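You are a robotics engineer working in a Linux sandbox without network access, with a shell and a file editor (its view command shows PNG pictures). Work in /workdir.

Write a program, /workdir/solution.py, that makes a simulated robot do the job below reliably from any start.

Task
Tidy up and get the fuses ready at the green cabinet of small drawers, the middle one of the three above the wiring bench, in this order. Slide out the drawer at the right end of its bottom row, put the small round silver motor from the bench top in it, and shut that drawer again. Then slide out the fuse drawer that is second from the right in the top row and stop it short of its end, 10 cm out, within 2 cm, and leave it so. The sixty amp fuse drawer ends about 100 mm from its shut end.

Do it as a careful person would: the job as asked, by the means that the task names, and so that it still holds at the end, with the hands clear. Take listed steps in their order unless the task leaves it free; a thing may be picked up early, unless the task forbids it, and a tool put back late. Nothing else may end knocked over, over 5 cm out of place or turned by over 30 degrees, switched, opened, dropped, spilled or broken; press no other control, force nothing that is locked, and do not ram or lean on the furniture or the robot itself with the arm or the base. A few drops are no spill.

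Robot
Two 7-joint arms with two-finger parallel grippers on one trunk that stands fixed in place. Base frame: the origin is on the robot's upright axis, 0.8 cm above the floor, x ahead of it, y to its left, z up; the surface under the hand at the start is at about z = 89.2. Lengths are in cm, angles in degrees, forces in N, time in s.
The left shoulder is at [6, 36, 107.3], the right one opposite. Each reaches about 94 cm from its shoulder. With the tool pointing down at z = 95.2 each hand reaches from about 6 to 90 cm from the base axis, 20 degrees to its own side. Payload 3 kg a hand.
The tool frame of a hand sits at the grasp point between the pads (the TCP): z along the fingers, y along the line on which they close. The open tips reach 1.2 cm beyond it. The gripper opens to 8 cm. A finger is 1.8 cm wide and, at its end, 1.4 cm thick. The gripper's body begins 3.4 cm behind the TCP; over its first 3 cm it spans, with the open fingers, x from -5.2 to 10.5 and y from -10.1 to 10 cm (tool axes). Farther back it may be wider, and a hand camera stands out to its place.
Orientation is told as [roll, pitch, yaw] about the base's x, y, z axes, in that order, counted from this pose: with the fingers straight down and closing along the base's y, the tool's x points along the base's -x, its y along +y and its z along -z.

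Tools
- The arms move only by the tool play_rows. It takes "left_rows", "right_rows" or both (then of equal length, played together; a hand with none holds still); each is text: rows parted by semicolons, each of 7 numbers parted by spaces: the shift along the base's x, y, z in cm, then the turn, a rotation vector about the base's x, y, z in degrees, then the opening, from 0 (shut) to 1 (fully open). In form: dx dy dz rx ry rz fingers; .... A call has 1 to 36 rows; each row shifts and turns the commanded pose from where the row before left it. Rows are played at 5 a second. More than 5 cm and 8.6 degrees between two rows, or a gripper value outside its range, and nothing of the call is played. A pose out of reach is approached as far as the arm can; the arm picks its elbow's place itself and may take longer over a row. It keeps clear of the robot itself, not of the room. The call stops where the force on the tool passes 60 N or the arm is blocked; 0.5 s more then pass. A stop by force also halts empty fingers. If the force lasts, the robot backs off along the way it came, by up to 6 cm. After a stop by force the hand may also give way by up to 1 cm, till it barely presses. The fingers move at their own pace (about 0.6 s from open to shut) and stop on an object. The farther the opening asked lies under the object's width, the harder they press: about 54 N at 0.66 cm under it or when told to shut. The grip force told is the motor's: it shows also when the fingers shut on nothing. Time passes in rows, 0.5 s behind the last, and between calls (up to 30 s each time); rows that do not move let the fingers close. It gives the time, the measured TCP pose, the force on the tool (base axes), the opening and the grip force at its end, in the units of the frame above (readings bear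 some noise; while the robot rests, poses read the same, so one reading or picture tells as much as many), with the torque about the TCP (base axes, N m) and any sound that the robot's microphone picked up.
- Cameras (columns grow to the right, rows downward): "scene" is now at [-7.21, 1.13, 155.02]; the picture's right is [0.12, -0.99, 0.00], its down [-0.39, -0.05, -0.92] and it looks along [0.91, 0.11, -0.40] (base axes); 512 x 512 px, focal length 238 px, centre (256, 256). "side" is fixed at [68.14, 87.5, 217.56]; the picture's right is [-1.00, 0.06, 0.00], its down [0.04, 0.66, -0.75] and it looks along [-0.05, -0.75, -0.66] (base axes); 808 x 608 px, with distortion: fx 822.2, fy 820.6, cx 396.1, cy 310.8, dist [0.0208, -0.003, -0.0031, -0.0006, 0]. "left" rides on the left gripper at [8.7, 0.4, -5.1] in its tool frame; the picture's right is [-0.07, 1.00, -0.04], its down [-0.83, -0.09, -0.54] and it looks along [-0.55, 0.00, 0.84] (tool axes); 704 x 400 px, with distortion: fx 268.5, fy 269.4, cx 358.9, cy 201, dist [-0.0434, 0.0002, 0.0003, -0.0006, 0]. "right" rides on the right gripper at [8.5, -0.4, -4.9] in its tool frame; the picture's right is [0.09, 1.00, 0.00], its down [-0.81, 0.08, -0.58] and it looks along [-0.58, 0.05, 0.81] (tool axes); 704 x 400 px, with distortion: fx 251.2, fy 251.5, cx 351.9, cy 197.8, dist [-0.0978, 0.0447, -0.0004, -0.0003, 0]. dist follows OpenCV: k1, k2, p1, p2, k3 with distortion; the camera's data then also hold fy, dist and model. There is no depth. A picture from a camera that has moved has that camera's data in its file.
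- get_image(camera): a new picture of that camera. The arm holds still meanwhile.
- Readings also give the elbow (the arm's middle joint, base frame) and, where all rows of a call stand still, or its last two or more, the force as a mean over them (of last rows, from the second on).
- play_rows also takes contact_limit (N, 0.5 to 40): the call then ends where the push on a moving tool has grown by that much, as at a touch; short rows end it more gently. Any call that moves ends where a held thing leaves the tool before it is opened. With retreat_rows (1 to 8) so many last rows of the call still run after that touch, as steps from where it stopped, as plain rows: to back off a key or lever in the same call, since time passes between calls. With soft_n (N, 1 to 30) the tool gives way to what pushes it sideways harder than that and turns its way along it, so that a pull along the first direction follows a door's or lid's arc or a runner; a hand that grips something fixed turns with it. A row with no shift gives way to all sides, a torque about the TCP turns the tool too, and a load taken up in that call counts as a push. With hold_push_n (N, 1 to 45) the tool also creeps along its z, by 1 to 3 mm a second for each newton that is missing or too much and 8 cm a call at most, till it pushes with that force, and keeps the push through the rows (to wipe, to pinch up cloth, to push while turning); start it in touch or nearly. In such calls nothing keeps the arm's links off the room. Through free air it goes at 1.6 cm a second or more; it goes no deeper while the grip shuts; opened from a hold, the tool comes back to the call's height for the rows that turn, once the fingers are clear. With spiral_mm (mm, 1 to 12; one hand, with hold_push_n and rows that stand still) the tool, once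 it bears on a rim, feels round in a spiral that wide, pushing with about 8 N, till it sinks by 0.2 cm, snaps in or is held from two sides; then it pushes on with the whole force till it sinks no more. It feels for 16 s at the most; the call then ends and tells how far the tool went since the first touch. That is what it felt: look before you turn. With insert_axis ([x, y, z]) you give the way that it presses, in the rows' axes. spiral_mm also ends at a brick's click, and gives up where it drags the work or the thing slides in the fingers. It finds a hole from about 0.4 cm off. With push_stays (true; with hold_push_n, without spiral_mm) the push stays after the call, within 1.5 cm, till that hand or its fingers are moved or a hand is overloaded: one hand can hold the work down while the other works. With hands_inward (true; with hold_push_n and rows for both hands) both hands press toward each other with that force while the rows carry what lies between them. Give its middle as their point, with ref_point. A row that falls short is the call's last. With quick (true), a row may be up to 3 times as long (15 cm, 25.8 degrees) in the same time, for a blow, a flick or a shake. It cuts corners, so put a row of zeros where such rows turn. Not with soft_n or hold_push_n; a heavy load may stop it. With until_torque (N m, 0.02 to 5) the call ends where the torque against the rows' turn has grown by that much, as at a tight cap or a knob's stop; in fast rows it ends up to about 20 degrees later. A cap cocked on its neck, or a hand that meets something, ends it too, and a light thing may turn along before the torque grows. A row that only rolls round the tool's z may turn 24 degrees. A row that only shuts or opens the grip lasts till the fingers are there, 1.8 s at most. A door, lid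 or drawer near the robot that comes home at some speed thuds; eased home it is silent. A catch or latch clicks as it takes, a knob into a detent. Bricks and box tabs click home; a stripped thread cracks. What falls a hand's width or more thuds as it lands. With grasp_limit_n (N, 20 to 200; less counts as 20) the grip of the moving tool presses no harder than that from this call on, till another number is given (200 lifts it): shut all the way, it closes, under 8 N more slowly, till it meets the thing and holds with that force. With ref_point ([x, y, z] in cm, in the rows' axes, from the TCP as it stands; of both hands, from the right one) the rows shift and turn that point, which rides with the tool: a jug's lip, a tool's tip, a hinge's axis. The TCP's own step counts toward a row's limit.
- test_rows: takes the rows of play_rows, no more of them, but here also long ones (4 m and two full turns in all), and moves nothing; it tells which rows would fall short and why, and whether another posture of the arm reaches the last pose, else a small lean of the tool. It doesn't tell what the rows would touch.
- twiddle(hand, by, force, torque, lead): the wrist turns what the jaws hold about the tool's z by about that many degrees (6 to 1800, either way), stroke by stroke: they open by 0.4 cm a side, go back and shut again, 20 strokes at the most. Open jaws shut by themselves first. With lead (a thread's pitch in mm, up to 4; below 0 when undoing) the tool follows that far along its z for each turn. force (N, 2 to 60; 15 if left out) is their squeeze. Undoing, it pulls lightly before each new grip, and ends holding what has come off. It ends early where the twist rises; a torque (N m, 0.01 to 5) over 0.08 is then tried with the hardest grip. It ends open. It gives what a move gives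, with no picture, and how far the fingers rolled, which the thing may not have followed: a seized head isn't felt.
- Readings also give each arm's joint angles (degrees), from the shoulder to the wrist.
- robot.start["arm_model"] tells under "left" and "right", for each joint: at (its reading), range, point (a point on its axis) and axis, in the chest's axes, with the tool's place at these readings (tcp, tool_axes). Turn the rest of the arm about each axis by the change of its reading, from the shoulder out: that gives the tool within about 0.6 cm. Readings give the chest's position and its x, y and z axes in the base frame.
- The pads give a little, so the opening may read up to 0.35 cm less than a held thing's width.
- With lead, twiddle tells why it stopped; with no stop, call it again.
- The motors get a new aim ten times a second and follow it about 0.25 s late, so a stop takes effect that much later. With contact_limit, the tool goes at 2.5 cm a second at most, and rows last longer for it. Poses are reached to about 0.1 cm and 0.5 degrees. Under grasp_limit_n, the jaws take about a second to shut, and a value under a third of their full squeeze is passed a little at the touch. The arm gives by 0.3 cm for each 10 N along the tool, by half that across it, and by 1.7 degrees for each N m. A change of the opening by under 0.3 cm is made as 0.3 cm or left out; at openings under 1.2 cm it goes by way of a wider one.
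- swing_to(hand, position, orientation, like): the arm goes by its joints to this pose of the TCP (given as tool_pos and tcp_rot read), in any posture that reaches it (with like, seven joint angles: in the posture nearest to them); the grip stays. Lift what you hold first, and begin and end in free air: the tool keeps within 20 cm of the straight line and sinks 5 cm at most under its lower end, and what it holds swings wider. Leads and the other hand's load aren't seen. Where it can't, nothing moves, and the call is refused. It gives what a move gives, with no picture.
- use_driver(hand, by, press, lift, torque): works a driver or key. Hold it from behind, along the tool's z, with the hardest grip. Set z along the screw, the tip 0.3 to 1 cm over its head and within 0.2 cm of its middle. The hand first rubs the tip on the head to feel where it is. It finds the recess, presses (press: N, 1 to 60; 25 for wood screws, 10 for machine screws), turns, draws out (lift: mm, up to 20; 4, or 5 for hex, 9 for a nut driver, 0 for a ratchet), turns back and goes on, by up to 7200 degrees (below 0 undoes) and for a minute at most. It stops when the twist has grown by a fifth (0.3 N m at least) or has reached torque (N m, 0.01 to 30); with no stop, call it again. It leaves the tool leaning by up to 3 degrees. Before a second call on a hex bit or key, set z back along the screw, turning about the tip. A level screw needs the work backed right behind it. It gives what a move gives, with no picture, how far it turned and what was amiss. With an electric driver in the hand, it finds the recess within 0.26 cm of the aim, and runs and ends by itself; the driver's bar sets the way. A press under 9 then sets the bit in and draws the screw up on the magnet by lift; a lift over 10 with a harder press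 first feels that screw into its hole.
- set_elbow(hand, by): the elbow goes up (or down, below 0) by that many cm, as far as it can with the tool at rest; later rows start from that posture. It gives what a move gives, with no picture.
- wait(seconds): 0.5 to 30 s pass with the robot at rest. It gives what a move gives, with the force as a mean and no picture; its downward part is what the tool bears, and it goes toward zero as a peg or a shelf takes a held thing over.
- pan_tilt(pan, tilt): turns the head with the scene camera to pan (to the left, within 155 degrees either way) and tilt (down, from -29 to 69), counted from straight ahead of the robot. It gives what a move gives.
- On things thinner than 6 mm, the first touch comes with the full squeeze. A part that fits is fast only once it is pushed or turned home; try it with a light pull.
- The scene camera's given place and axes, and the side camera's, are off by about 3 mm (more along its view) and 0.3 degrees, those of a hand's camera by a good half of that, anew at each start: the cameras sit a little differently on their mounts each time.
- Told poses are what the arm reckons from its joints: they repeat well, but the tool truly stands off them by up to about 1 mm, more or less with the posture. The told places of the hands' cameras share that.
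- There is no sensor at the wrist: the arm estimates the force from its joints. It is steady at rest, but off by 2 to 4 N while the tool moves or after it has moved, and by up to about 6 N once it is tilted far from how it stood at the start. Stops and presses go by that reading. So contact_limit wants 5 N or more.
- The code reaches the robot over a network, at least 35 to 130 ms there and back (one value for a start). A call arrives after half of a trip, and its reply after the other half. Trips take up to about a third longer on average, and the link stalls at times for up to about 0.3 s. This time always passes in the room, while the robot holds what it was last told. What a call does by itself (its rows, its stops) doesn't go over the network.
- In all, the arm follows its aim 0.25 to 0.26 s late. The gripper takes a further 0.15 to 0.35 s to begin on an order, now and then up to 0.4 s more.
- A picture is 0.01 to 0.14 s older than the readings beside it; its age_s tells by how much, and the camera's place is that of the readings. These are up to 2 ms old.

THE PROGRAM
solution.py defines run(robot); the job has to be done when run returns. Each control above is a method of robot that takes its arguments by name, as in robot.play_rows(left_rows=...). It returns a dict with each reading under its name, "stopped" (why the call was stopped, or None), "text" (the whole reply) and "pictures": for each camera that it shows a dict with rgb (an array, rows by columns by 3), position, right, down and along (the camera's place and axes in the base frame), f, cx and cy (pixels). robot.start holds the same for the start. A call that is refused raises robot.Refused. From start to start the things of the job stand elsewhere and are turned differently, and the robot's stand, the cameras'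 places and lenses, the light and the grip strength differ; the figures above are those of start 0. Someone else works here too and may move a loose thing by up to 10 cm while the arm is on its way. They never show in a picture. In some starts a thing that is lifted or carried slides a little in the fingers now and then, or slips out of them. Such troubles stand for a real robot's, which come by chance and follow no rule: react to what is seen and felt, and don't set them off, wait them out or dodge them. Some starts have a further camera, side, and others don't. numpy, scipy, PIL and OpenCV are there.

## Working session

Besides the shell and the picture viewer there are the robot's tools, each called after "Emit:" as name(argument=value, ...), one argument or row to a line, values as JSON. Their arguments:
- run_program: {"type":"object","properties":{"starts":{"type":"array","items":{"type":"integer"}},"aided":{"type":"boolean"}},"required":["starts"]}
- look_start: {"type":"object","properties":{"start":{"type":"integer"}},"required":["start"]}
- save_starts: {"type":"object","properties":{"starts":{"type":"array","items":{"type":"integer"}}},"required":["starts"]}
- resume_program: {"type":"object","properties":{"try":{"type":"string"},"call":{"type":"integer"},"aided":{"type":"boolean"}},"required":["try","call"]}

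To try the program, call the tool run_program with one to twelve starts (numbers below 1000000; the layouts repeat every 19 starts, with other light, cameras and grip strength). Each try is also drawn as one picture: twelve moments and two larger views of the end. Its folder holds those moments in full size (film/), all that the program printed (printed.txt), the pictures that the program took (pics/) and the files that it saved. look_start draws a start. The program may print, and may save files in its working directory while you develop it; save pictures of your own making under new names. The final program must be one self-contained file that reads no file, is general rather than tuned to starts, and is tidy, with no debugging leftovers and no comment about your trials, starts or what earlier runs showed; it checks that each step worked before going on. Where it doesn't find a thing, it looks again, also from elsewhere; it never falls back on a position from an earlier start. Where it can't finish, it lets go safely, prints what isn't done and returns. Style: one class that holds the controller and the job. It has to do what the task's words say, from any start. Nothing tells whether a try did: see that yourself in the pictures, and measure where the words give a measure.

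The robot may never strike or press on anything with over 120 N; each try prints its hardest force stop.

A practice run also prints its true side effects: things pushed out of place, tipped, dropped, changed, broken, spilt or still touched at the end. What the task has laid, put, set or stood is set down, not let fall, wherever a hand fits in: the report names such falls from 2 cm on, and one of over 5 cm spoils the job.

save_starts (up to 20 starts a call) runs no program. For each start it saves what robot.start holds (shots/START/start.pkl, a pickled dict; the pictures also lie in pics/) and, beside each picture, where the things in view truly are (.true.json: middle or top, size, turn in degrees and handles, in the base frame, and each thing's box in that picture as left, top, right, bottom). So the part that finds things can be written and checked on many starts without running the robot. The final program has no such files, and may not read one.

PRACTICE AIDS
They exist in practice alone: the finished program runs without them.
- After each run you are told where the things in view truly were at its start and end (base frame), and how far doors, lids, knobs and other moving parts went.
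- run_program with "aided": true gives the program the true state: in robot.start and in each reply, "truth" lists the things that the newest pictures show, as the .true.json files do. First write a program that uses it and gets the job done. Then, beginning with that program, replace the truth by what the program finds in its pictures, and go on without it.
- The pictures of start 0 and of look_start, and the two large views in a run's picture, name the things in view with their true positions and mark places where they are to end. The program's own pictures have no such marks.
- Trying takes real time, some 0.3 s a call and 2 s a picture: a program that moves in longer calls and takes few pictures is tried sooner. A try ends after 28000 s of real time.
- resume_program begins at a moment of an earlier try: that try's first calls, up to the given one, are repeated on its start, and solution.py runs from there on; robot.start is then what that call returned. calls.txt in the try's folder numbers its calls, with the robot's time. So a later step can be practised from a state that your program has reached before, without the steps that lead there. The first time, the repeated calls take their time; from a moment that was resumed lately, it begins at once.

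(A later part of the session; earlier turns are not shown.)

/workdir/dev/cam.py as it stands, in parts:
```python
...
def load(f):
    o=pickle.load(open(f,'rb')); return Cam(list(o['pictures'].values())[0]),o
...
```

```bash
cd /workdir
mkdir -p src; cat > src/a_head.py <<'E'
"""Put the small motor away in its drawer, then set the sixty amp fuse drawer 10 cm out.

Lengths are in cm, angles in degrees. Most places are given in the cabinet's frame: its origin
is the handle of the shut bottom right drawer, x runs into the cabinet, y to the left, z up.
The attitude of a hand is (heading, tilt, spin): it leans by tilt from straight down toward
the heading, and is spun about its fingers; at a spin of 180 its camera is on top.
"""
import itertools

import cv2
import numpy as np
from scipy import ndimage
from scipy.optimize import least_squares
from scipy.spatial.transform import Rotation

# The cabinet and its drawers, counted from a drawer's handle.
COLUMNS, ROWS = 5, 4
PITCH_Y, PITCH_Z = 9.52, 6.2
FRONT_X, FRONT_HALF_WIDTH, FRONT_BOTTOM, FRONT_TOP = 1.8, 4.43, -1.6, 3.85
HANDLE_FACE_X, HANDLE_WIDTH = -0.4, 2.2
INSIDE_X, FLOOR_Z, TRAVEL = 2.6, -1.4, 13.3

# The job: drawers as (column from the right, row from the bottom).
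MOTOR_DRAWER, FUSE_DRAWER = (0, 0), (1, ROWS - 1)
FUSE_OUT = 10.0
MOTOR_RADIUS, MOTOR_HEIGHT = 1.3, 3.0
E
cat > src/b_view.py <<'E'


def grid(xs, ys, zs):
    """All points with these coordinates; an axis with one value is dropped."""
    return np.squeeze(np.stack(np.meshgrid(xs, ys, zs, indexing="ij"), axis=-1)).astype(float)


def blur(image, sigma):
    return cv2.GaussianBlur(image.astype(np.float32), (0, 0), sigma)


def correlation(a, b):
    a, b = a - a.mean(), b - b.mean()
    return float((a * b).sum() / (np.sqrt((a * a).sum() * (b * b).sum()) + 1e-9))


class Frame:
    """An upright frame, given by its origin and yaw in the base frame."""

    def __init__(self, origin=(0, 0, 0), yaw=0.0):
        self.origin, self.yaw = np.array(origin, float), float(yaw)
        self.axes = Rotation.from_euler("z", yaw, degrees=True).as_matrix()

    def to_base(self, points):
        return np.asarray(points, float) @ self.axes.T + self.origin

    def from_base(self, points):
        return (np.asarray(points, float) - self.origin) @ self.axes


class View:
    """A picture with its camera. Colours are kept as logarithms, so light only adds to them."""

    def __init__(self, picture):
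        self.colour = np.log(np.asarray(picture["rgb"], np.float32) + 10)
        self.grey = self.colour.mean(axis=2)
        self.position = np.array(picture["position"], float)
        self.axes = np.array([picture[name] for name in ("right", "down", "along")], float)
        self.matrix = np.array([[picture["f"], 0, picture["cx"]],
                                [0, picture.get("fy", picture["f"]), picture["cy"]],
                                [0, 0, 1]])
        self.dist = np.array(picture.get("dist", np.zeros(5)), float)

    def project(self, points):
        """Columns and rows of points of the base frame, and whether the picture covers them."""
        local = (np.asarray(points, float) - self.position) @ self.axes.T
        depth = np.maximum(local[..., 2], 1e-3)
        x, y = local[..., 0] / depth, local[..., 1] / depth
        k1, k2, p1, p2, k3 = self.dist
        r2 = np.minimum(x * x + y * y, 3.0)
        radial = 1 + r2 * (k1 + r2 * (k2 + r2 * k3))
        (fx, _, cx), (_, fy, cy), _ = self.matrix
        u = fx * (x * radial + 2 * p1 * x * y + p2 * (r2 + 2 * x * x)) + cx
        v = fy * (y * radial + 2 * p2 * x * y + p1 * (r2 + 2 * y * y)) + cy
        height, width = self.grey.shape
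        seen = (r2 < 3.0) & (u >= 0) & (u <= width - 1) & (v >= 0) & (v <= height - 1)
        return np.clip(u, 0, width - 1), np.clip(v, 0, height - 1), seen

    def sample(self, image, points):
        """What an image of this view shows at a 2-D array of points, and which are covered."""
        u, v, seen = self.project(points)
        return cv2.remap(image, u.astype(np.float32), v.astype(np.float32), cv2.INTER_LINEAR), seen
E
cat > src/c_cabinet.py <<'E'


def handle_of(drawer, out=0.0):
    return np.array([-out, drawer[0] * PITCH_Y, drawer[1] * PITCH_Z])


def all_drawers():
    return itertools.product(range(COLUMNS), range(ROWS))


def spot_cabinets(view):
    """Rough frames of the cabinets within the arms' reach in a head picture, the best first."""
    step = 0.4
    ys = np.arange(-FRONT_HALF_WIDTH - 1.2, (COLUMNS - 1) * PITCH_Y + FRONT_HALF_WIDTH + 1.3, 0.1)
    zs = np.arange(FRONT_BOTTOM - 1.2, (ROWS - 1) * PITCH_Z + FRONT_TOP + 1.3, 0.1)
    across = sum(abs(ys - n * PITCH_Y) < FRONT_HALF_WIDTH for n in range(COLUMNS))
    up = sum((zs - n * PITCH_Z > FRONT_BOTTOM) & (zs - n * PITCH_Z < FRONT_TOP) for n in range(ROWS))
    pattern = blur(np.outer(across, up), 2.5)[::4, ::4].copy()
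    paleness = view.colour.min(axis=2)
    plane = grid(FRONT_X, np.arange(-50, 95, step), np.arange(115, 170, step))
    matches = []
    for distance, yaw in itertools.product(np.arange(62, 98, 1.0), range(-18, 19, 2)):
        wall = Frame((distance, 0, 0), yaw)
        image, _ = view.sample(paleness, wall.to_base(plane))
        scores = cv2.matchTemplate(image - blur(image, 8), pattern, cv2.TM_CCOEFF_NORMED)
        i, j = np.unravel_index(scores.argmax(), scores.shape)
        origin = wall.to_base(plane[i, j] - (FRONT_X, ys[0], zs[0]))
        matches.append((scores[i, j], Frame(origin, yaw)))
    found = []
    for score, frame in sorted(matches, key=lambda match: -match[0]):
        if score > 0.35 and all(abs(frame.origin[1] - other.origin[1]) > 45 for other in found):
            frame.score = score  #DEV
            found.append(frame)
    return found


def front_edges(view, frame, reach):
    """Where the drawer fronts are seen to end: (seen point, axis, value that it should have)."""
    offsets = np.arange(-reach - 0.3, reach + 0.3, 0.05)
    middle, half_height = (FRONT_TOP + FRONT_BOTTOM) / 2, (FRONT_TOP - FRONT_BOTTOM) / 2
    half = np.array([0, FRONT_HALF_WIDTH, half_height])
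    edges = []
    for drawer, axis, side in itertools.product(all_drawers(), (1, 2), (-1, 1)):
        outward, along = side * np.eye(3)[axis], np.eye(3)[3 - axis]
        centre = handle_of(drawer) + (FRONT_X, 0, middle) + outward * half
        line = centre + np.linspace(-0.85, 0.85, 30)[:, None] * along * half
        patch, seen = view.sample(view.grey, frame.to_base(line + offsets[:, None, None] * outward))
        profile = np.exp(np.percentile(patch, 60, axis=1))
        fall = -ndimage.gaussian_filter1d(profile / profile.max(), 1.5, order=1)[6:-6]
        if seen.all() and fall.max() > 0.02:
            point = centre + offsets[6 + fall.argmax()] * outward
            edges.append((frame.to_base(point), axis, centre[axis]))
    return edges


def fit_cabinet(views, frame):
    """Fit the grid of drawer fronts to close views. Gives its frame, or None."""
    def misfit(pose, eyes, points, axes, values):
        trial = Frame(pose[:3], pose[3])
        eyes, points = trial.from_base(eyes), trial.from_base(points)
        hits = eyes + (points - eyes) * ((FRONT_X - eyes[:, :1]) / (points[:, :1] - eyes[:, :1]))
        return hits[np.arange(len(hits)), axes] - values

    for reach in (2.0, 1.2, 0.6, 0.4):
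        edges = [(view.position, *edge) for view in views for edge in front_edges(view, frame, reach)]
        if len(edges) < 60:
            return None
        fit = least_squares(misfit, [*frame.origin, frame.yaw], loss="cauchy", f_scale=reach / 4,
                            args=[np.array(column) for column in zip(*edges)])
        frame = Frame(fit.x[:3], fit.x[3])
    frame.score = (len(edges), np.mean(abs(fit.fun) < 0.2))  #DEV
    return frame if np.mean(abs(fit.fun) < 0.2) > 0.6 else None


def greenness(views, frame):
    """How much greener than the drawers the least green of the frame's top, bottom and right is."""
    ys, zs = np.linspace(0, 2 * PITCH_Y, 30), np.linspace(PITCH_Z, ROWS * PITCH_Z - 4, 30)
    rim = np.array([0.5, 0.7, 0.9])
    strips = [grid(FRONT_X + 0.4, -FRONT_HALF_WIDTH - rim, zs),
              grid(FRONT_X + 0.4, ys + PITCH_Y, FRONT_BOTTOM - rim),
              grid(FRONT_X + 0.4, ys, (ROWS - 1) * PITCH_Z + FRONT_TOP + rim)]

    def colour_at(points):
        samples = [view.sample(view.colour, frame.to_base(points))[0] for view in views]
        return np.median(np.reshape(samples, (-1, 3)), axis=0)

    white = colour_at(grid(FRONT_X, ys, zs))
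    tints = [colour_at(strip) - white for strip in strips]
    greenness.t = np.round([[g - r, g - b] for r, g, b in tints], 2).ravel()  #DEV
    return min(green - max(red, blue) for red, green, blue in tints)


def drawer_out(views, frame, drawer):
    """How far a drawer stands out, by the depth at which two views agree on its label, or None."""
    label = grid(FRONT_X, np.arange(-3.9, 3.9, 0.06), np.arange(1.8, 3.4, 0.06))
    outs = np.arange(-1, TRAVEL + 1.5, 0.04)
    scores = []
    for out in outs:
        points = frame.to_base(label + handle_of(drawer, out))
        patches, seen = zip(*(view.sample(view.grey, points) for view in views))
        strokes = [ndimage.gaussian_filter(patch, 1.5, order=(1, 0)) for patch in patches]
        scores.append(correlation(*strokes) if np.all(seen) else -1)
    scores = np.array(scores); drawer_out.t = (round(float(scores.max()), 2), round(float(scores[abs(outs - outs[scores.argmax()]) > .6].max()), 2))  #DEV
    return float(outs[np.argmax(scores)]) if max(scores) > 0.6 else None
E
cat > ds.py <<'E'
import glob,pickle,time,sys,os
for f in sorted(glob.glob('/workdir/src/[a-f]_*.py')): exec(open(f).read())
from PIL import Image
np.set_printoptions(suppress=True,precision=2,linewidth=200)
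def raw(run,n): return pickle.load(open(f'{run}/{n}.pkl','rb'))
def V(run,n): return View(list(raw(run,n)['pictures'].values())[0])
def TF(run):
    O,yaw,aj=pickle.load(open(f'{run}/frame.pkl','rb')); return Frame(O,yaw),aj
RUNS=sorted(glob.glob('/workdir/runs/005_*'),key=lambda s:int(s.split('start')[1]))
def rgb(c): return np.clip(np.exp(c)-10,0,255).astype(np.uint8)
E
cat > tv1.py <<'E'
from ds import *
for run in RUNS:
    T,aj=TF(run); t=time.time(); fs=spot_cabinets(V(run,'sc')); t1=time.time()-t; c=fs[0]
    vs=[V(run,'c0'),V(run,'c1')]; f=fit_cabinet(vs,c); greenness(vs,f)
    print(run[-2:],len(fs),'%.2f'%c.score,T.from_base(c.origin),'%.0f'%(c.yaw-T.yaw),'|',T.from_base(f.origin),'%.1f'%(f.yaw-T.yaw),f.score[0],'%.2f'%f.score[1],greenness.t)
    o=[]
    for names,d in ((('c0','c1'),(0,0)),(('h2','h3'),(0,0)),(('c0','c1'),(1,3)),(('f4','f5'),(1,3))):
        x=drawer_out([V(run,n) for n in names],f,d); o.append(f'{x if x is None else round(x,2)}{drawer_out.t}')
    print('     ',aj,*o)
print(t1)
E
python3 tv1.py
```

```text
t0 1 0.66 [-2.43  0.12  0.9 ] -1 | [-0.09 -0.06  0.46] 0.0 154 0.99 [0.07 0.13 0.07 0.11 0.07 0.12]
      0.0 0.16(0.81, 0.22) 0.0(0.99, 0.33) 0.12(0.96, 0.89) 10.08(0.97, 0.49)
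t2 1 0.71 [-2.56  0.15  0.8 ] -1 | [-0.02 -0.34  0.3 ] -0.3 152 0.97 [0.07 0.13 0.06 0.09 0.06 0.13]
      0.0 0.08(0.87, 0.17) 0.24(0.93, 0.37) 0.08(0.93, 0.93) 10.24(0.91, 0.52)
t3 2 0.71 [-1.13 -0.07  0.  ] -1 | [-0.1   0.38 -0.08] 0.4 148 0.98 [0.06 0.12 0.07 0.1  0.06 0.11]
      2.63 2.8(0.85, 0.22) 2.84(0.99, 0.27) 11.48(0.89, 0.87) 9.96(0.91, 0.52)
t5 1 0.69 [-2.17  0.33  0.8 ] -2 | [ 0.31 -0.19  0.12] 0.0 152 0.97 [0.06 0.12 0.06 0.08 0.06 0.1 ]
      2.53 2.68(0.91, 0.31) 2.6(0.98, 0.3) 0.16(0.96, 0.91) 10.36(0.95, 0.58)
t6 1 0.60 [-0.9  0.9  0.6] -1 | [-0.03 -0.05 -0.01] -0.1 146 1.00 [0.06 0.12 0.07 0.11 0.06 0.11]
      2.51 2.44(0.8, 0.2) 2.64(0.93, 0.28) -0.04(0.91, 0.84) 10.2(0.71, 0.17)
t8 1 0.68 [-2.82  0.37  0.2 ] -3 | [-0.05 -0.01  0.51] -0.4 154 0.97 [0.07 0.12 0.07 0.12 0.05 0.1 ]
      2.52 2.68(0.97, 0.17) 2.44(0.98, 0.21) 0.16(0.97, 0.89) 10.12(0.97, 0.2)
t9 2 0.66 [-1.8  -0.18  0.  ] -0 | [-0.32 -0.17 -0.1 ] -0.2 155 0.98 [0.06 0.13 0.05 0.08 0.05 0.1 ]
      0.0 0.08(0.92, 0.2) 0.32(0.91, 0.2) -0.04(0.96, 0.9) 9.96(0.97, 0.14)
10 1 0.74 [-3.21  0.42  1.1 ] -3 | [0.11 0.07 0.37] -0.0 155 0.99 [0.06 0.11 0.06 0.08 0.06 0.1 ]
      2.54 2.64(0.93, 0.21) 2.56(0.98, 0.25) 0.04(0.96, 0.94) 10.0(0.97, 0.55)
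11 1 0.66 [0.14 0.28 0.5 ] 1 | [-0.07 -0.02  0.26] 0.0 153 0.99 [0.06 0.11 0.05 0.08 0.05 0.1 ]
      2.52 2.56(0.86, 0.26) 2.68(0.97, 0.33) 0.04(0.94, 0.94) 10.28(0.97, 0.1)
12 1 0.61 [-3.38 -0.34  0.4 ] -2 | [-0.21 -0.05 -0.11] -0.3 152 0.99 [0.07 0.14 0.08 0.09 0.07 0.11]
      2.57 2.68(0.93, 0.27) 2.6(0.96, 0.3) 0.04(0.96, 0.93) 10.04(0.95, 0.18)
13 1 0.68 [-0.46 -0.04  0.2 ] -0 | [-0.1   0.13  0.26] 0.2 147 0.99 [0.07 0.15 0.06 0.09 0.05 0.12]
      2.56 2.64(0.94, 0.19) 2.72(0.98, 0.24) 0.04(0.96, 0.94) 10.32(0.95, 0.38)
14 1 0.63 [-1.16  0.19  0.3 ] -2 | [0.12 0.02 0.18] 0.1 156 0.98 [0.08 0.14 0.07 0.13 0.04 0.11]
      2.57 None(0.57, 0.3) 2.76(0.92, 0.32) -0.04(0.89, 0.82) 10.08(0.96, 0.2)
1.8493926525115967
```

```bash
cd /workdir; cat > tv2.py <<'E'
from ds import *
cols=[]
for run in RUNS:
    T,aj=TF(run); ims=[]
    for n in ['a0','a1','b0','b1','b2','b3']:
        o=raw(run,n); ms=[t for t in o['truth'] if t['name']=='small motor' and t['centre'][2]<120]
        if ms: m=ms[0]
        c=np.array(m['centre']); c[2]=m['foot_top_z'][1]
        im,_=V(run,n).sample(V(run,n).colour,c+grid(np.arange(4,-4,-1/15),np.arange(4,-4,-1/15),0)); ims.append(rgb(im))
    cols.append(np.vstack(ims))
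Image.fromarray(np.hstack(cols)).save('pics/a.png')
E
python3 tv2.py
```

```text
(no output)
```

View /workdir/pics/a.png

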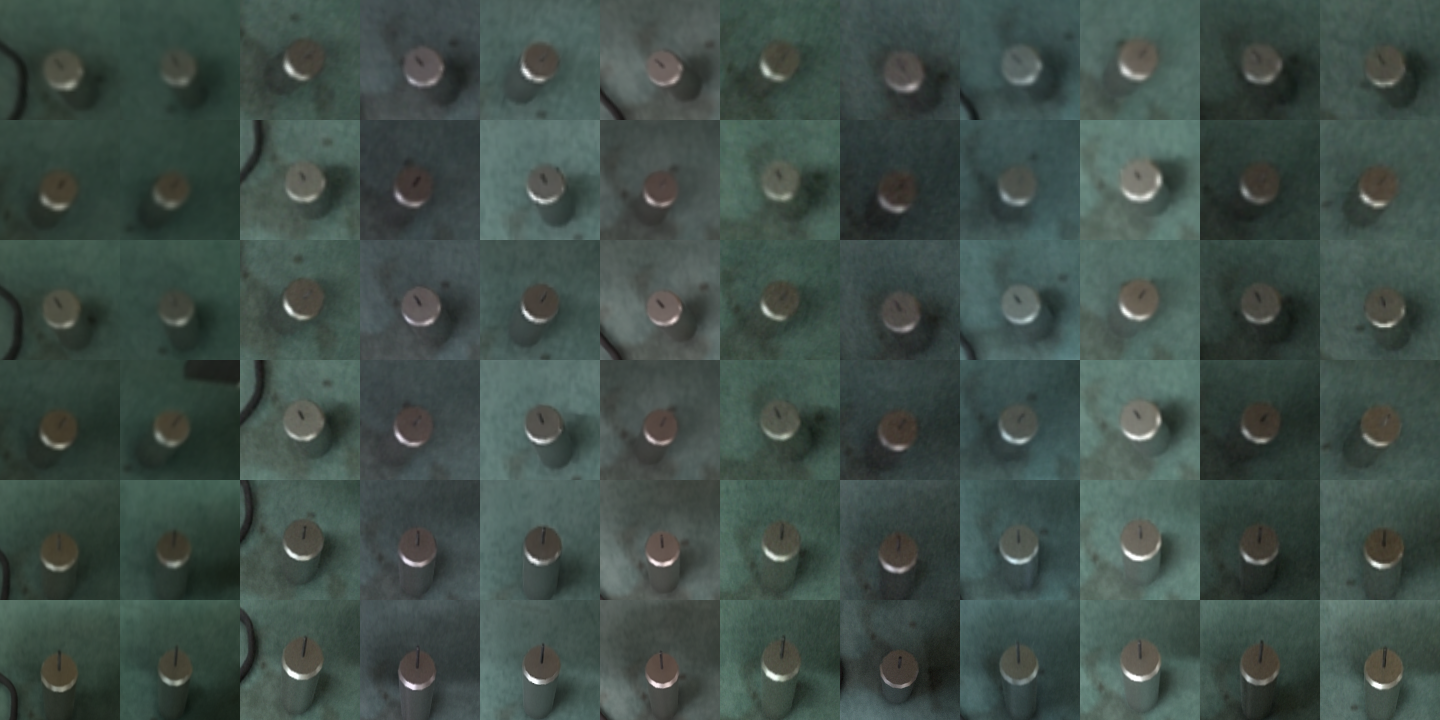

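```bash
cd /workdir; cat > tv3.py <<'E'
from ds import *
cols=[]
for s in (5,8,11,13):
    run=f'runs/005_start{s}'; T,aj=TF(run); ims=[]
    for n in ['a0','b1']:
        v=V(run,n); P=T.to_base(grid(np.arange(15,-50,-.18),np.arange(36,-28,-.18),-40.2))
        im,seen=v.sample(v.colour,P); c=blur(im,1.2); red=c[...,0]-c[...,1]; red-=np.median(red[seen])
        if n=='a0': ims.append(np.clip(rgb(im)*1.5,0,255).astype(np.uint8)*seen[...,None])
        ims.append(cv2.applyColorMap(np.clip((red+.1)/.5*255,0,255).astype(np.uint8),cv2.COLORMAP_JET)[...,::-1]*seen[...,None])
    cols.append(np.vstack(ims))
Image.fromarray(np.hstack(cols)).save('pics/a.png')
E
python3 tv3.py
```

```text
(no output)
```

View /workdir/pics/a.png

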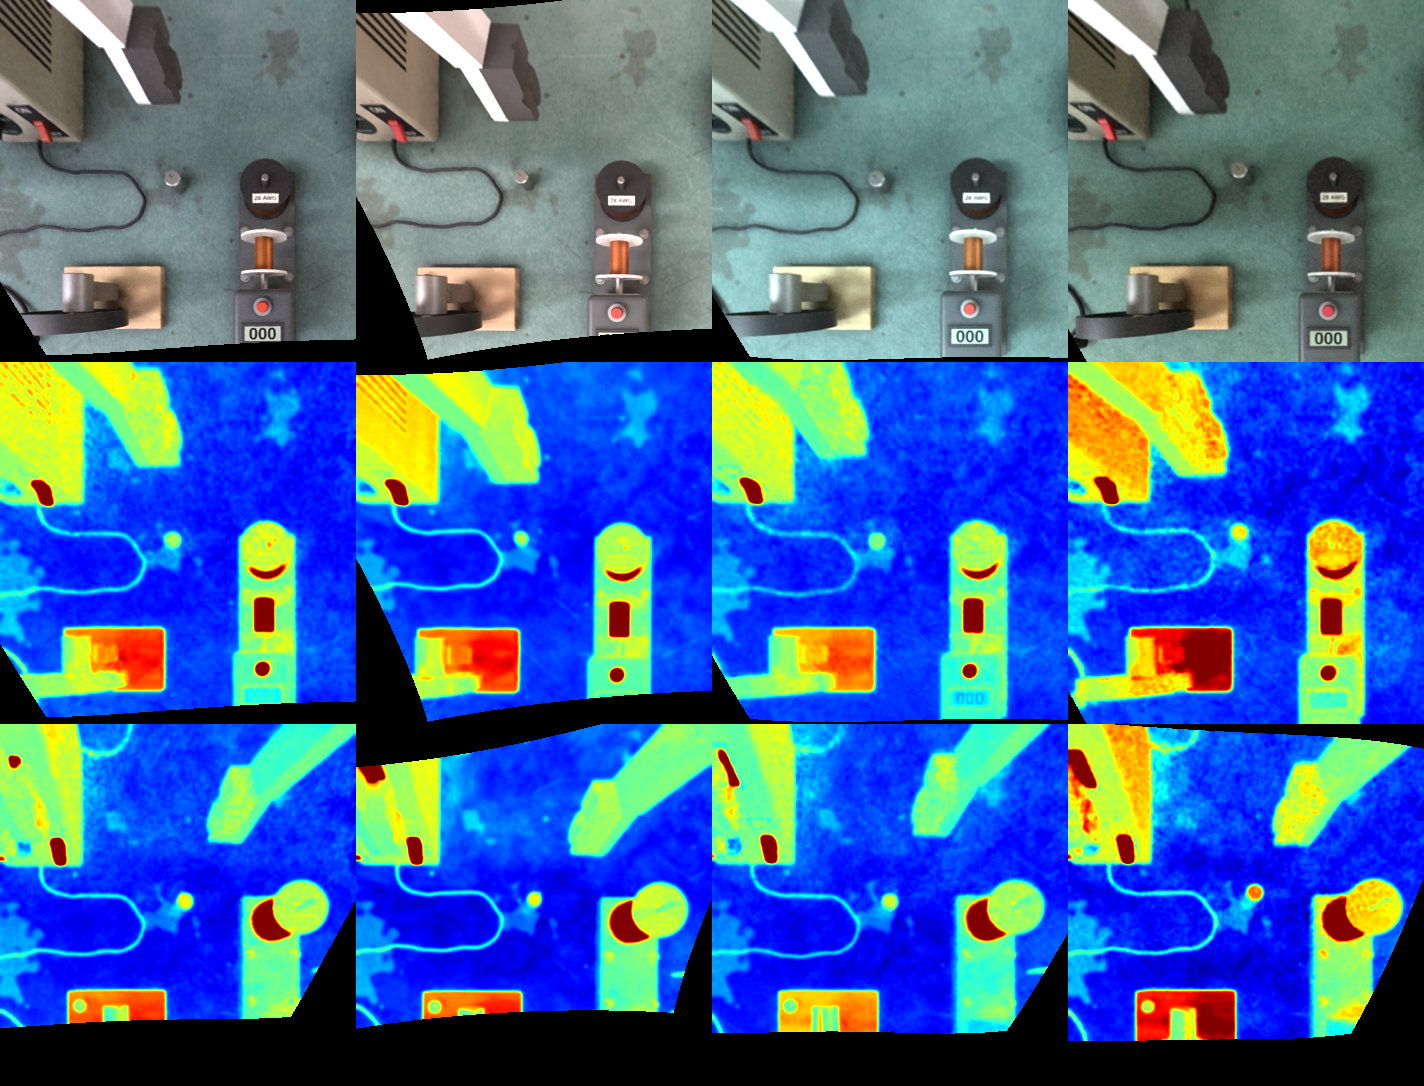

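```bash
cd /workdir && ls && for f in src/*.py; do echo "=== $f"; cat $f; done
```

```text
dev
ds.py
mont.py
mp.py
pics
q.py
rel.py
runs
shots
solution.py
src
start0
summ.py
t1.py
t2.py
t3.py
tv1.py
tv2.py
tv3.py
=== src/a_head.py
"""Put the small motor away in its drawer, then set the sixty amp fuse drawer 10 cm out.

Lengths are in cm, angles in degrees. Most places are given in the cabinet's frame: its origin
is the handle of the shut bottom right drawer, x runs into the cabinet, y to the left, z up.
The attitude of a hand is (heading, tilt, spin): it leans by tilt from straight down toward
the heading, and is spun about its fingers; at a spin of 180 its camera is on top.
"""
import itertools

import cv2
import numpy as np
from scipy import ndimage
from scipy.optimize import least_squares
from scipy.spatial.transform import Rotation

# The cabinet and its drawers, counted from a drawer's handle.
COLUMNS, ROWS = 5, 4
PITCH_Y, PITCH_Z = 9.52, 6.2
FRONT_X, FRONT_HALF_WIDTH, FRONT_BOTTOM, FRONT_TOP = 1.8, 4.43, -1.6, 3.85
HANDLE_FACE_X, HANDLE_WIDTH = -0.4, 2.2
INSIDE_X, FLOOR_Z, TRAVEL = 2.6, -1.4, 13.3

# The job: drawers as (column from the right, row from the bottom).
MOTOR_DRAWER, FUSE_DRAWER = (0, 0), (1, ROWS - 1)
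FUSE_OUT = 10.0
MOTOR_RADIUS, MOTOR_HEIGHT = 1.3, 3.0
=== src/b_view.py


def grid(xs, ys, zs):
    """All points with these coordinates; an axis with one value is dropped."""
    return np.squeeze(np.stack(np.meshgrid(xs, ys, zs, indexing="ij"), axis=-1)).astype(float)


def blur(image, sigma):
    return cv2.GaussianBlur(image.astype(np.float32), (0, 0), sigma)


def correlation(a, b):
    a, b = a - a.mean(), b - b.mean()
    return float((a * b).sum() / (np.sqrt((a * a).sum() * (b * b).sum()) + 1e-9))


class Frame:
    """An upright frame, given by its origin and yaw in the base frame."""

    def __init__(self, origin=(0, 0, 0), yaw=0.0):
        self.origin, self.yaw = np.array(origin, float), float(yaw)
        self.axes = Rotation.from_euler("z", yaw, degrees=True).as_matrix()

    def to_base(self, points):
        return np.asarray(points, float) @ self.axes.T + self.origin

    def from_base(self, points):
        return (np.asarray(points, float) - self.origin) @ self.axes


class View:
    """A picture with its camera. Colours are kept as logarithms, so light only adds to them."""

    def __init__(self, picture):
        self.colour = np.log(np.asarray(picture["rgb"], np.float32) + 10)
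        self.grey = self.colour.mean(axis=2)
        self.position = np.array(picture["position"], float)
        self.axes = np.array([picture[name] for name in ("right", "down", "along")], float)
        self.matrix = np.array([[picture["f"], 0, picture["cx"]],
                                [0, picture.get("fy", picture["f"]), picture["cy"]],
                                [0, 0, 1]])
        self.dist = np.array(picture.get("dist", np.zeros(5)), float)

    def project(self, points):
        """Columns and rows of points of the base frame, and whether the picture covers them."""
        local = (np.asarray(points, float) - self.position) @ self.axes.T
        depth = np.maximum(local[..., 2], 1e-3)
        x, y = local[..., 0] / depth, local[..., 1] / depth
        k1, k2, p1, p2, k3 = self.dist
        r2 = np.minimum(x * x + y * y, 3.0)
        radial = 1 + r2 * (k1 + r2 * (k2 + r2 * k3))
        (fx, _, cx), (_, fy, cy), _ = self.matrix
        u = fx * (x * radial + 2 * p1 * x * y + p2 * (r2 + 2 * x * x)) + cx
        v = fy * (y * radial + 2 * p2 * x * y + p1 * (r2 + 2 * y * y)) + cy
        height, width = self.grey.shape
        seen = (r2 < 3.0) & (u >= 0) & (u <= width - 1) & (v >= 0) & (v <= height - 1)
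        return np.clip(u, 0, width - 1), np.clip(v, 0, height - 1), seen

    def sample(self, image, points):
        """What an image of this view shows at a 2-D array of points, and which are covered."""
        u, v, seen = self.project(points)
        return cv2.remap(image, u.astype(np.float32), v.astype(np.float32), cv2.INTER_LINEAR), seen
=== src/c_cabinet.py


def handle_of(drawer, out=0.0):
    return np.array([-out, drawer[0] * PITCH_Y, drawer[1] * PITCH_Z])


def all_drawers():
    return itertools.product(range(COLUMNS), range(ROWS))


def spot_cabinets(view):
    """Rough frames of the cabinets within the arms' reach in a head picture, the best first."""
    step = 0.4
    ys = np.arange(-FRONT_HALF_WIDTH - 1.2, (COLUMNS - 1) * PITCH_Y + FRONT_HALF_WIDTH + 1.3, 0.1)
    zs = np.arange(FRONT_BOTTOM - 1.2, (ROWS - 1) * PITCH_Z + FRONT_TOP + 1.3, 0.1)
    across = sum(abs(ys - n * PITCH_Y) < FRONT_HALF_WIDTH for n in range(COLUMNS))
    up = sum((zs - n * PITCH_Z > FRONT_BOTTOM) & (zs - n * PITCH_Z < FRONT_TOP) for n in range(ROWS))
    pattern = blur(np.outer(across, up), 2.5)[::4, ::4].copy()
    paleness = view.colour.min(axis=2)
    plane = grid(FRONT_X, np.arange(-50, 95, step), np.arange(115, 170, step))
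    matches = []
    for distance, yaw in itertools.product(np.arange(62, 98, 1.0), range(-18, 19, 2)):
        wall = Frame((distance, 0, 0), yaw)
        image, _ = view.sample(paleness, wall.to_base(plane))
        scores = cv2.matchTemplate(image - blur(image, 8), pattern, cv2.TM_CCOEFF_NORMED)
        i, j = np.unravel_index(scores.argmax(), scores.shape)
        origin = wall.to_base(plane[i, j] - (FRONT_X, ys[0], zs[0]))
        matches.append((scores[i, j], Frame(origin, yaw)))
    found = []
    for score, frame in sorted(matches, key=lambda match: -match[0]):
        if score > 0.35 and all(abs(frame.origin[1] - other.origin[1]) > 45 for other in found):
            frame.score = score  #DEV
            found.append(frame)
    return found


def front_edges(view, frame, reach):
    """Where the drawer fronts are seen to end: (seen point, axis, value that it should have)."""
    offsets = np.arange(-reach - 0.3, reach + 0.3, 0.05)
    middle, half_height = (FRONT_TOP + FRONT_BOTTOM) / 2, (FRONT_TOP - FRONT_BOTTOM) / 2
    half = np.array([0, FRONT_HALF_WIDTH, half_height])
    edges = []
    for drawer, axis, side in itertools.product(all_drawers(), (1, 2), (-1, 1)):
        outward, along = side * np.eye(3)[axis], np.eye(3)[3 - axis]
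        centre = handle_of(drawer) + (FRONT_X, 0, middle) + outward * half
        line = centre + np.linspace(-0.85, 0.85, 30)[:, None] * along * half
        patch, seen = view.sample(view.grey, frame.to_base(line + offsets[:, None, None] * outward))
        profile = np.exp(np.percentile(patch, 60, axis=1))
        fall = -ndimage.gaussian_filter1d(profile / profile.max(), 1.5, order=1)[6:-6]
        if seen.all() and fall.max() > 0.02:
            point = centre + offsets[6 + fall.argmax()] * outward
            edges.append((frame.to_base(point), axis, centre[axis]))
    return edges


def fit_cabinet(views, frame):
    """Fit the grid of drawer fronts to close views. Gives its frame, or None."""
    def misfit(pose, eyes, points, axes, values):
        trial = Frame(pose[:3], pose[3])
        eyes, points = trial.from_base(eyes), trial.from_base(points)
        hits = eyes + (points - eyes) * ((FRONT_X - eyes[:, :1]) / (points[:, :1] - eyes[:, :1]))
        return hits[np.arange(len(hits)), axes] - values

    for reach in (2.0, 1.2, 0.6, 0.4):
        edges = [(view.position, *edge) for view in views for edge in front_edges(view, frame, reach)]
        if len(edges) < 60:
            return None
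        fit = least_squares(misfit, [*frame.origin, frame.yaw], loss="cauchy", f_scale=reach / 4,
                            args=[np.array(column) for column in zip(*edges)])
        frame = Frame(fit.x[:3], fit.x[3])
    frame.score = (len(edges), np.mean(abs(fit.fun) < 0.2))  #DEV
    return frame if np.mean(abs(fit.fun) < 0.2) > 0.6 else None


def greenness(views, frame):
    """How much greener than the drawers the least green of the frame's top, bottom and right is."""
    ys, zs = np.linspace(0, 2 * PITCH_Y, 30), np.linspace(PITCH_Z, ROWS * PITCH_Z - 4, 30)
    rim = np.array([0.5, 0.7, 0.9])
    strips = [grid(FRONT_X + 0.4, -FRONT_HALF_WIDTH - rim, zs),
              grid(FRONT_X + 0.4, ys + PITCH_Y, FRONT_BOTTOM - rim),
              grid(FRONT_X + 0.4, ys, (ROWS - 1) * PITCH_Z + FRONT_TOP + rim)]

    def colour_at(points):
        samples = [view.sample(view.colour, frame.to_base(points))[0] for view in views]
        return np.median(np.reshape(samples, (-1, 3)), axis=0)

    white = colour_at(grid(FRONT_X, ys, zs))
    tints = [colour_at(strip) - white for strip in strips]
    greenness.t = np.round([[g - r, g - b] for r, g, b in tints], 2).ravel()  #DEV
    return min(green - max(red, blue) for red, green, blue in tints)


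def drawer_out(views, frame, drawer):
    """How far a drawer stands out, by the depth at which two views agree on its label, or None."""
    label = grid(FRONT_X, np.arange(-3.9, 3.9, 0.06), np.arange(1.8, 3.4, 0.06))
    outs = np.arange(-1, TRAVEL + 1.5, 0.04)
    scores = []
    for out in outs:
        points = frame.to_base(label + handle_of(drawer, out))
        patches, seen = zip(*(view.sample(view.grey, points) for view in views))
        strokes = [ndimage.gaussian_filter(patch, 1.5, order=(1, 0)) for patch in patches]
        scores.append(correlation(*strokes) if np.all(seen) else -1)
    scores = np.array(scores); drawer_out.t = (round(float(scores.max()), 2), round(float(scores[abs(outs - outs[scores.argmax()]) > .6].max()), 2))  #DEV
    return float(outs[np.argmax(scores)]) if max(scores) > 0.6 else None
```

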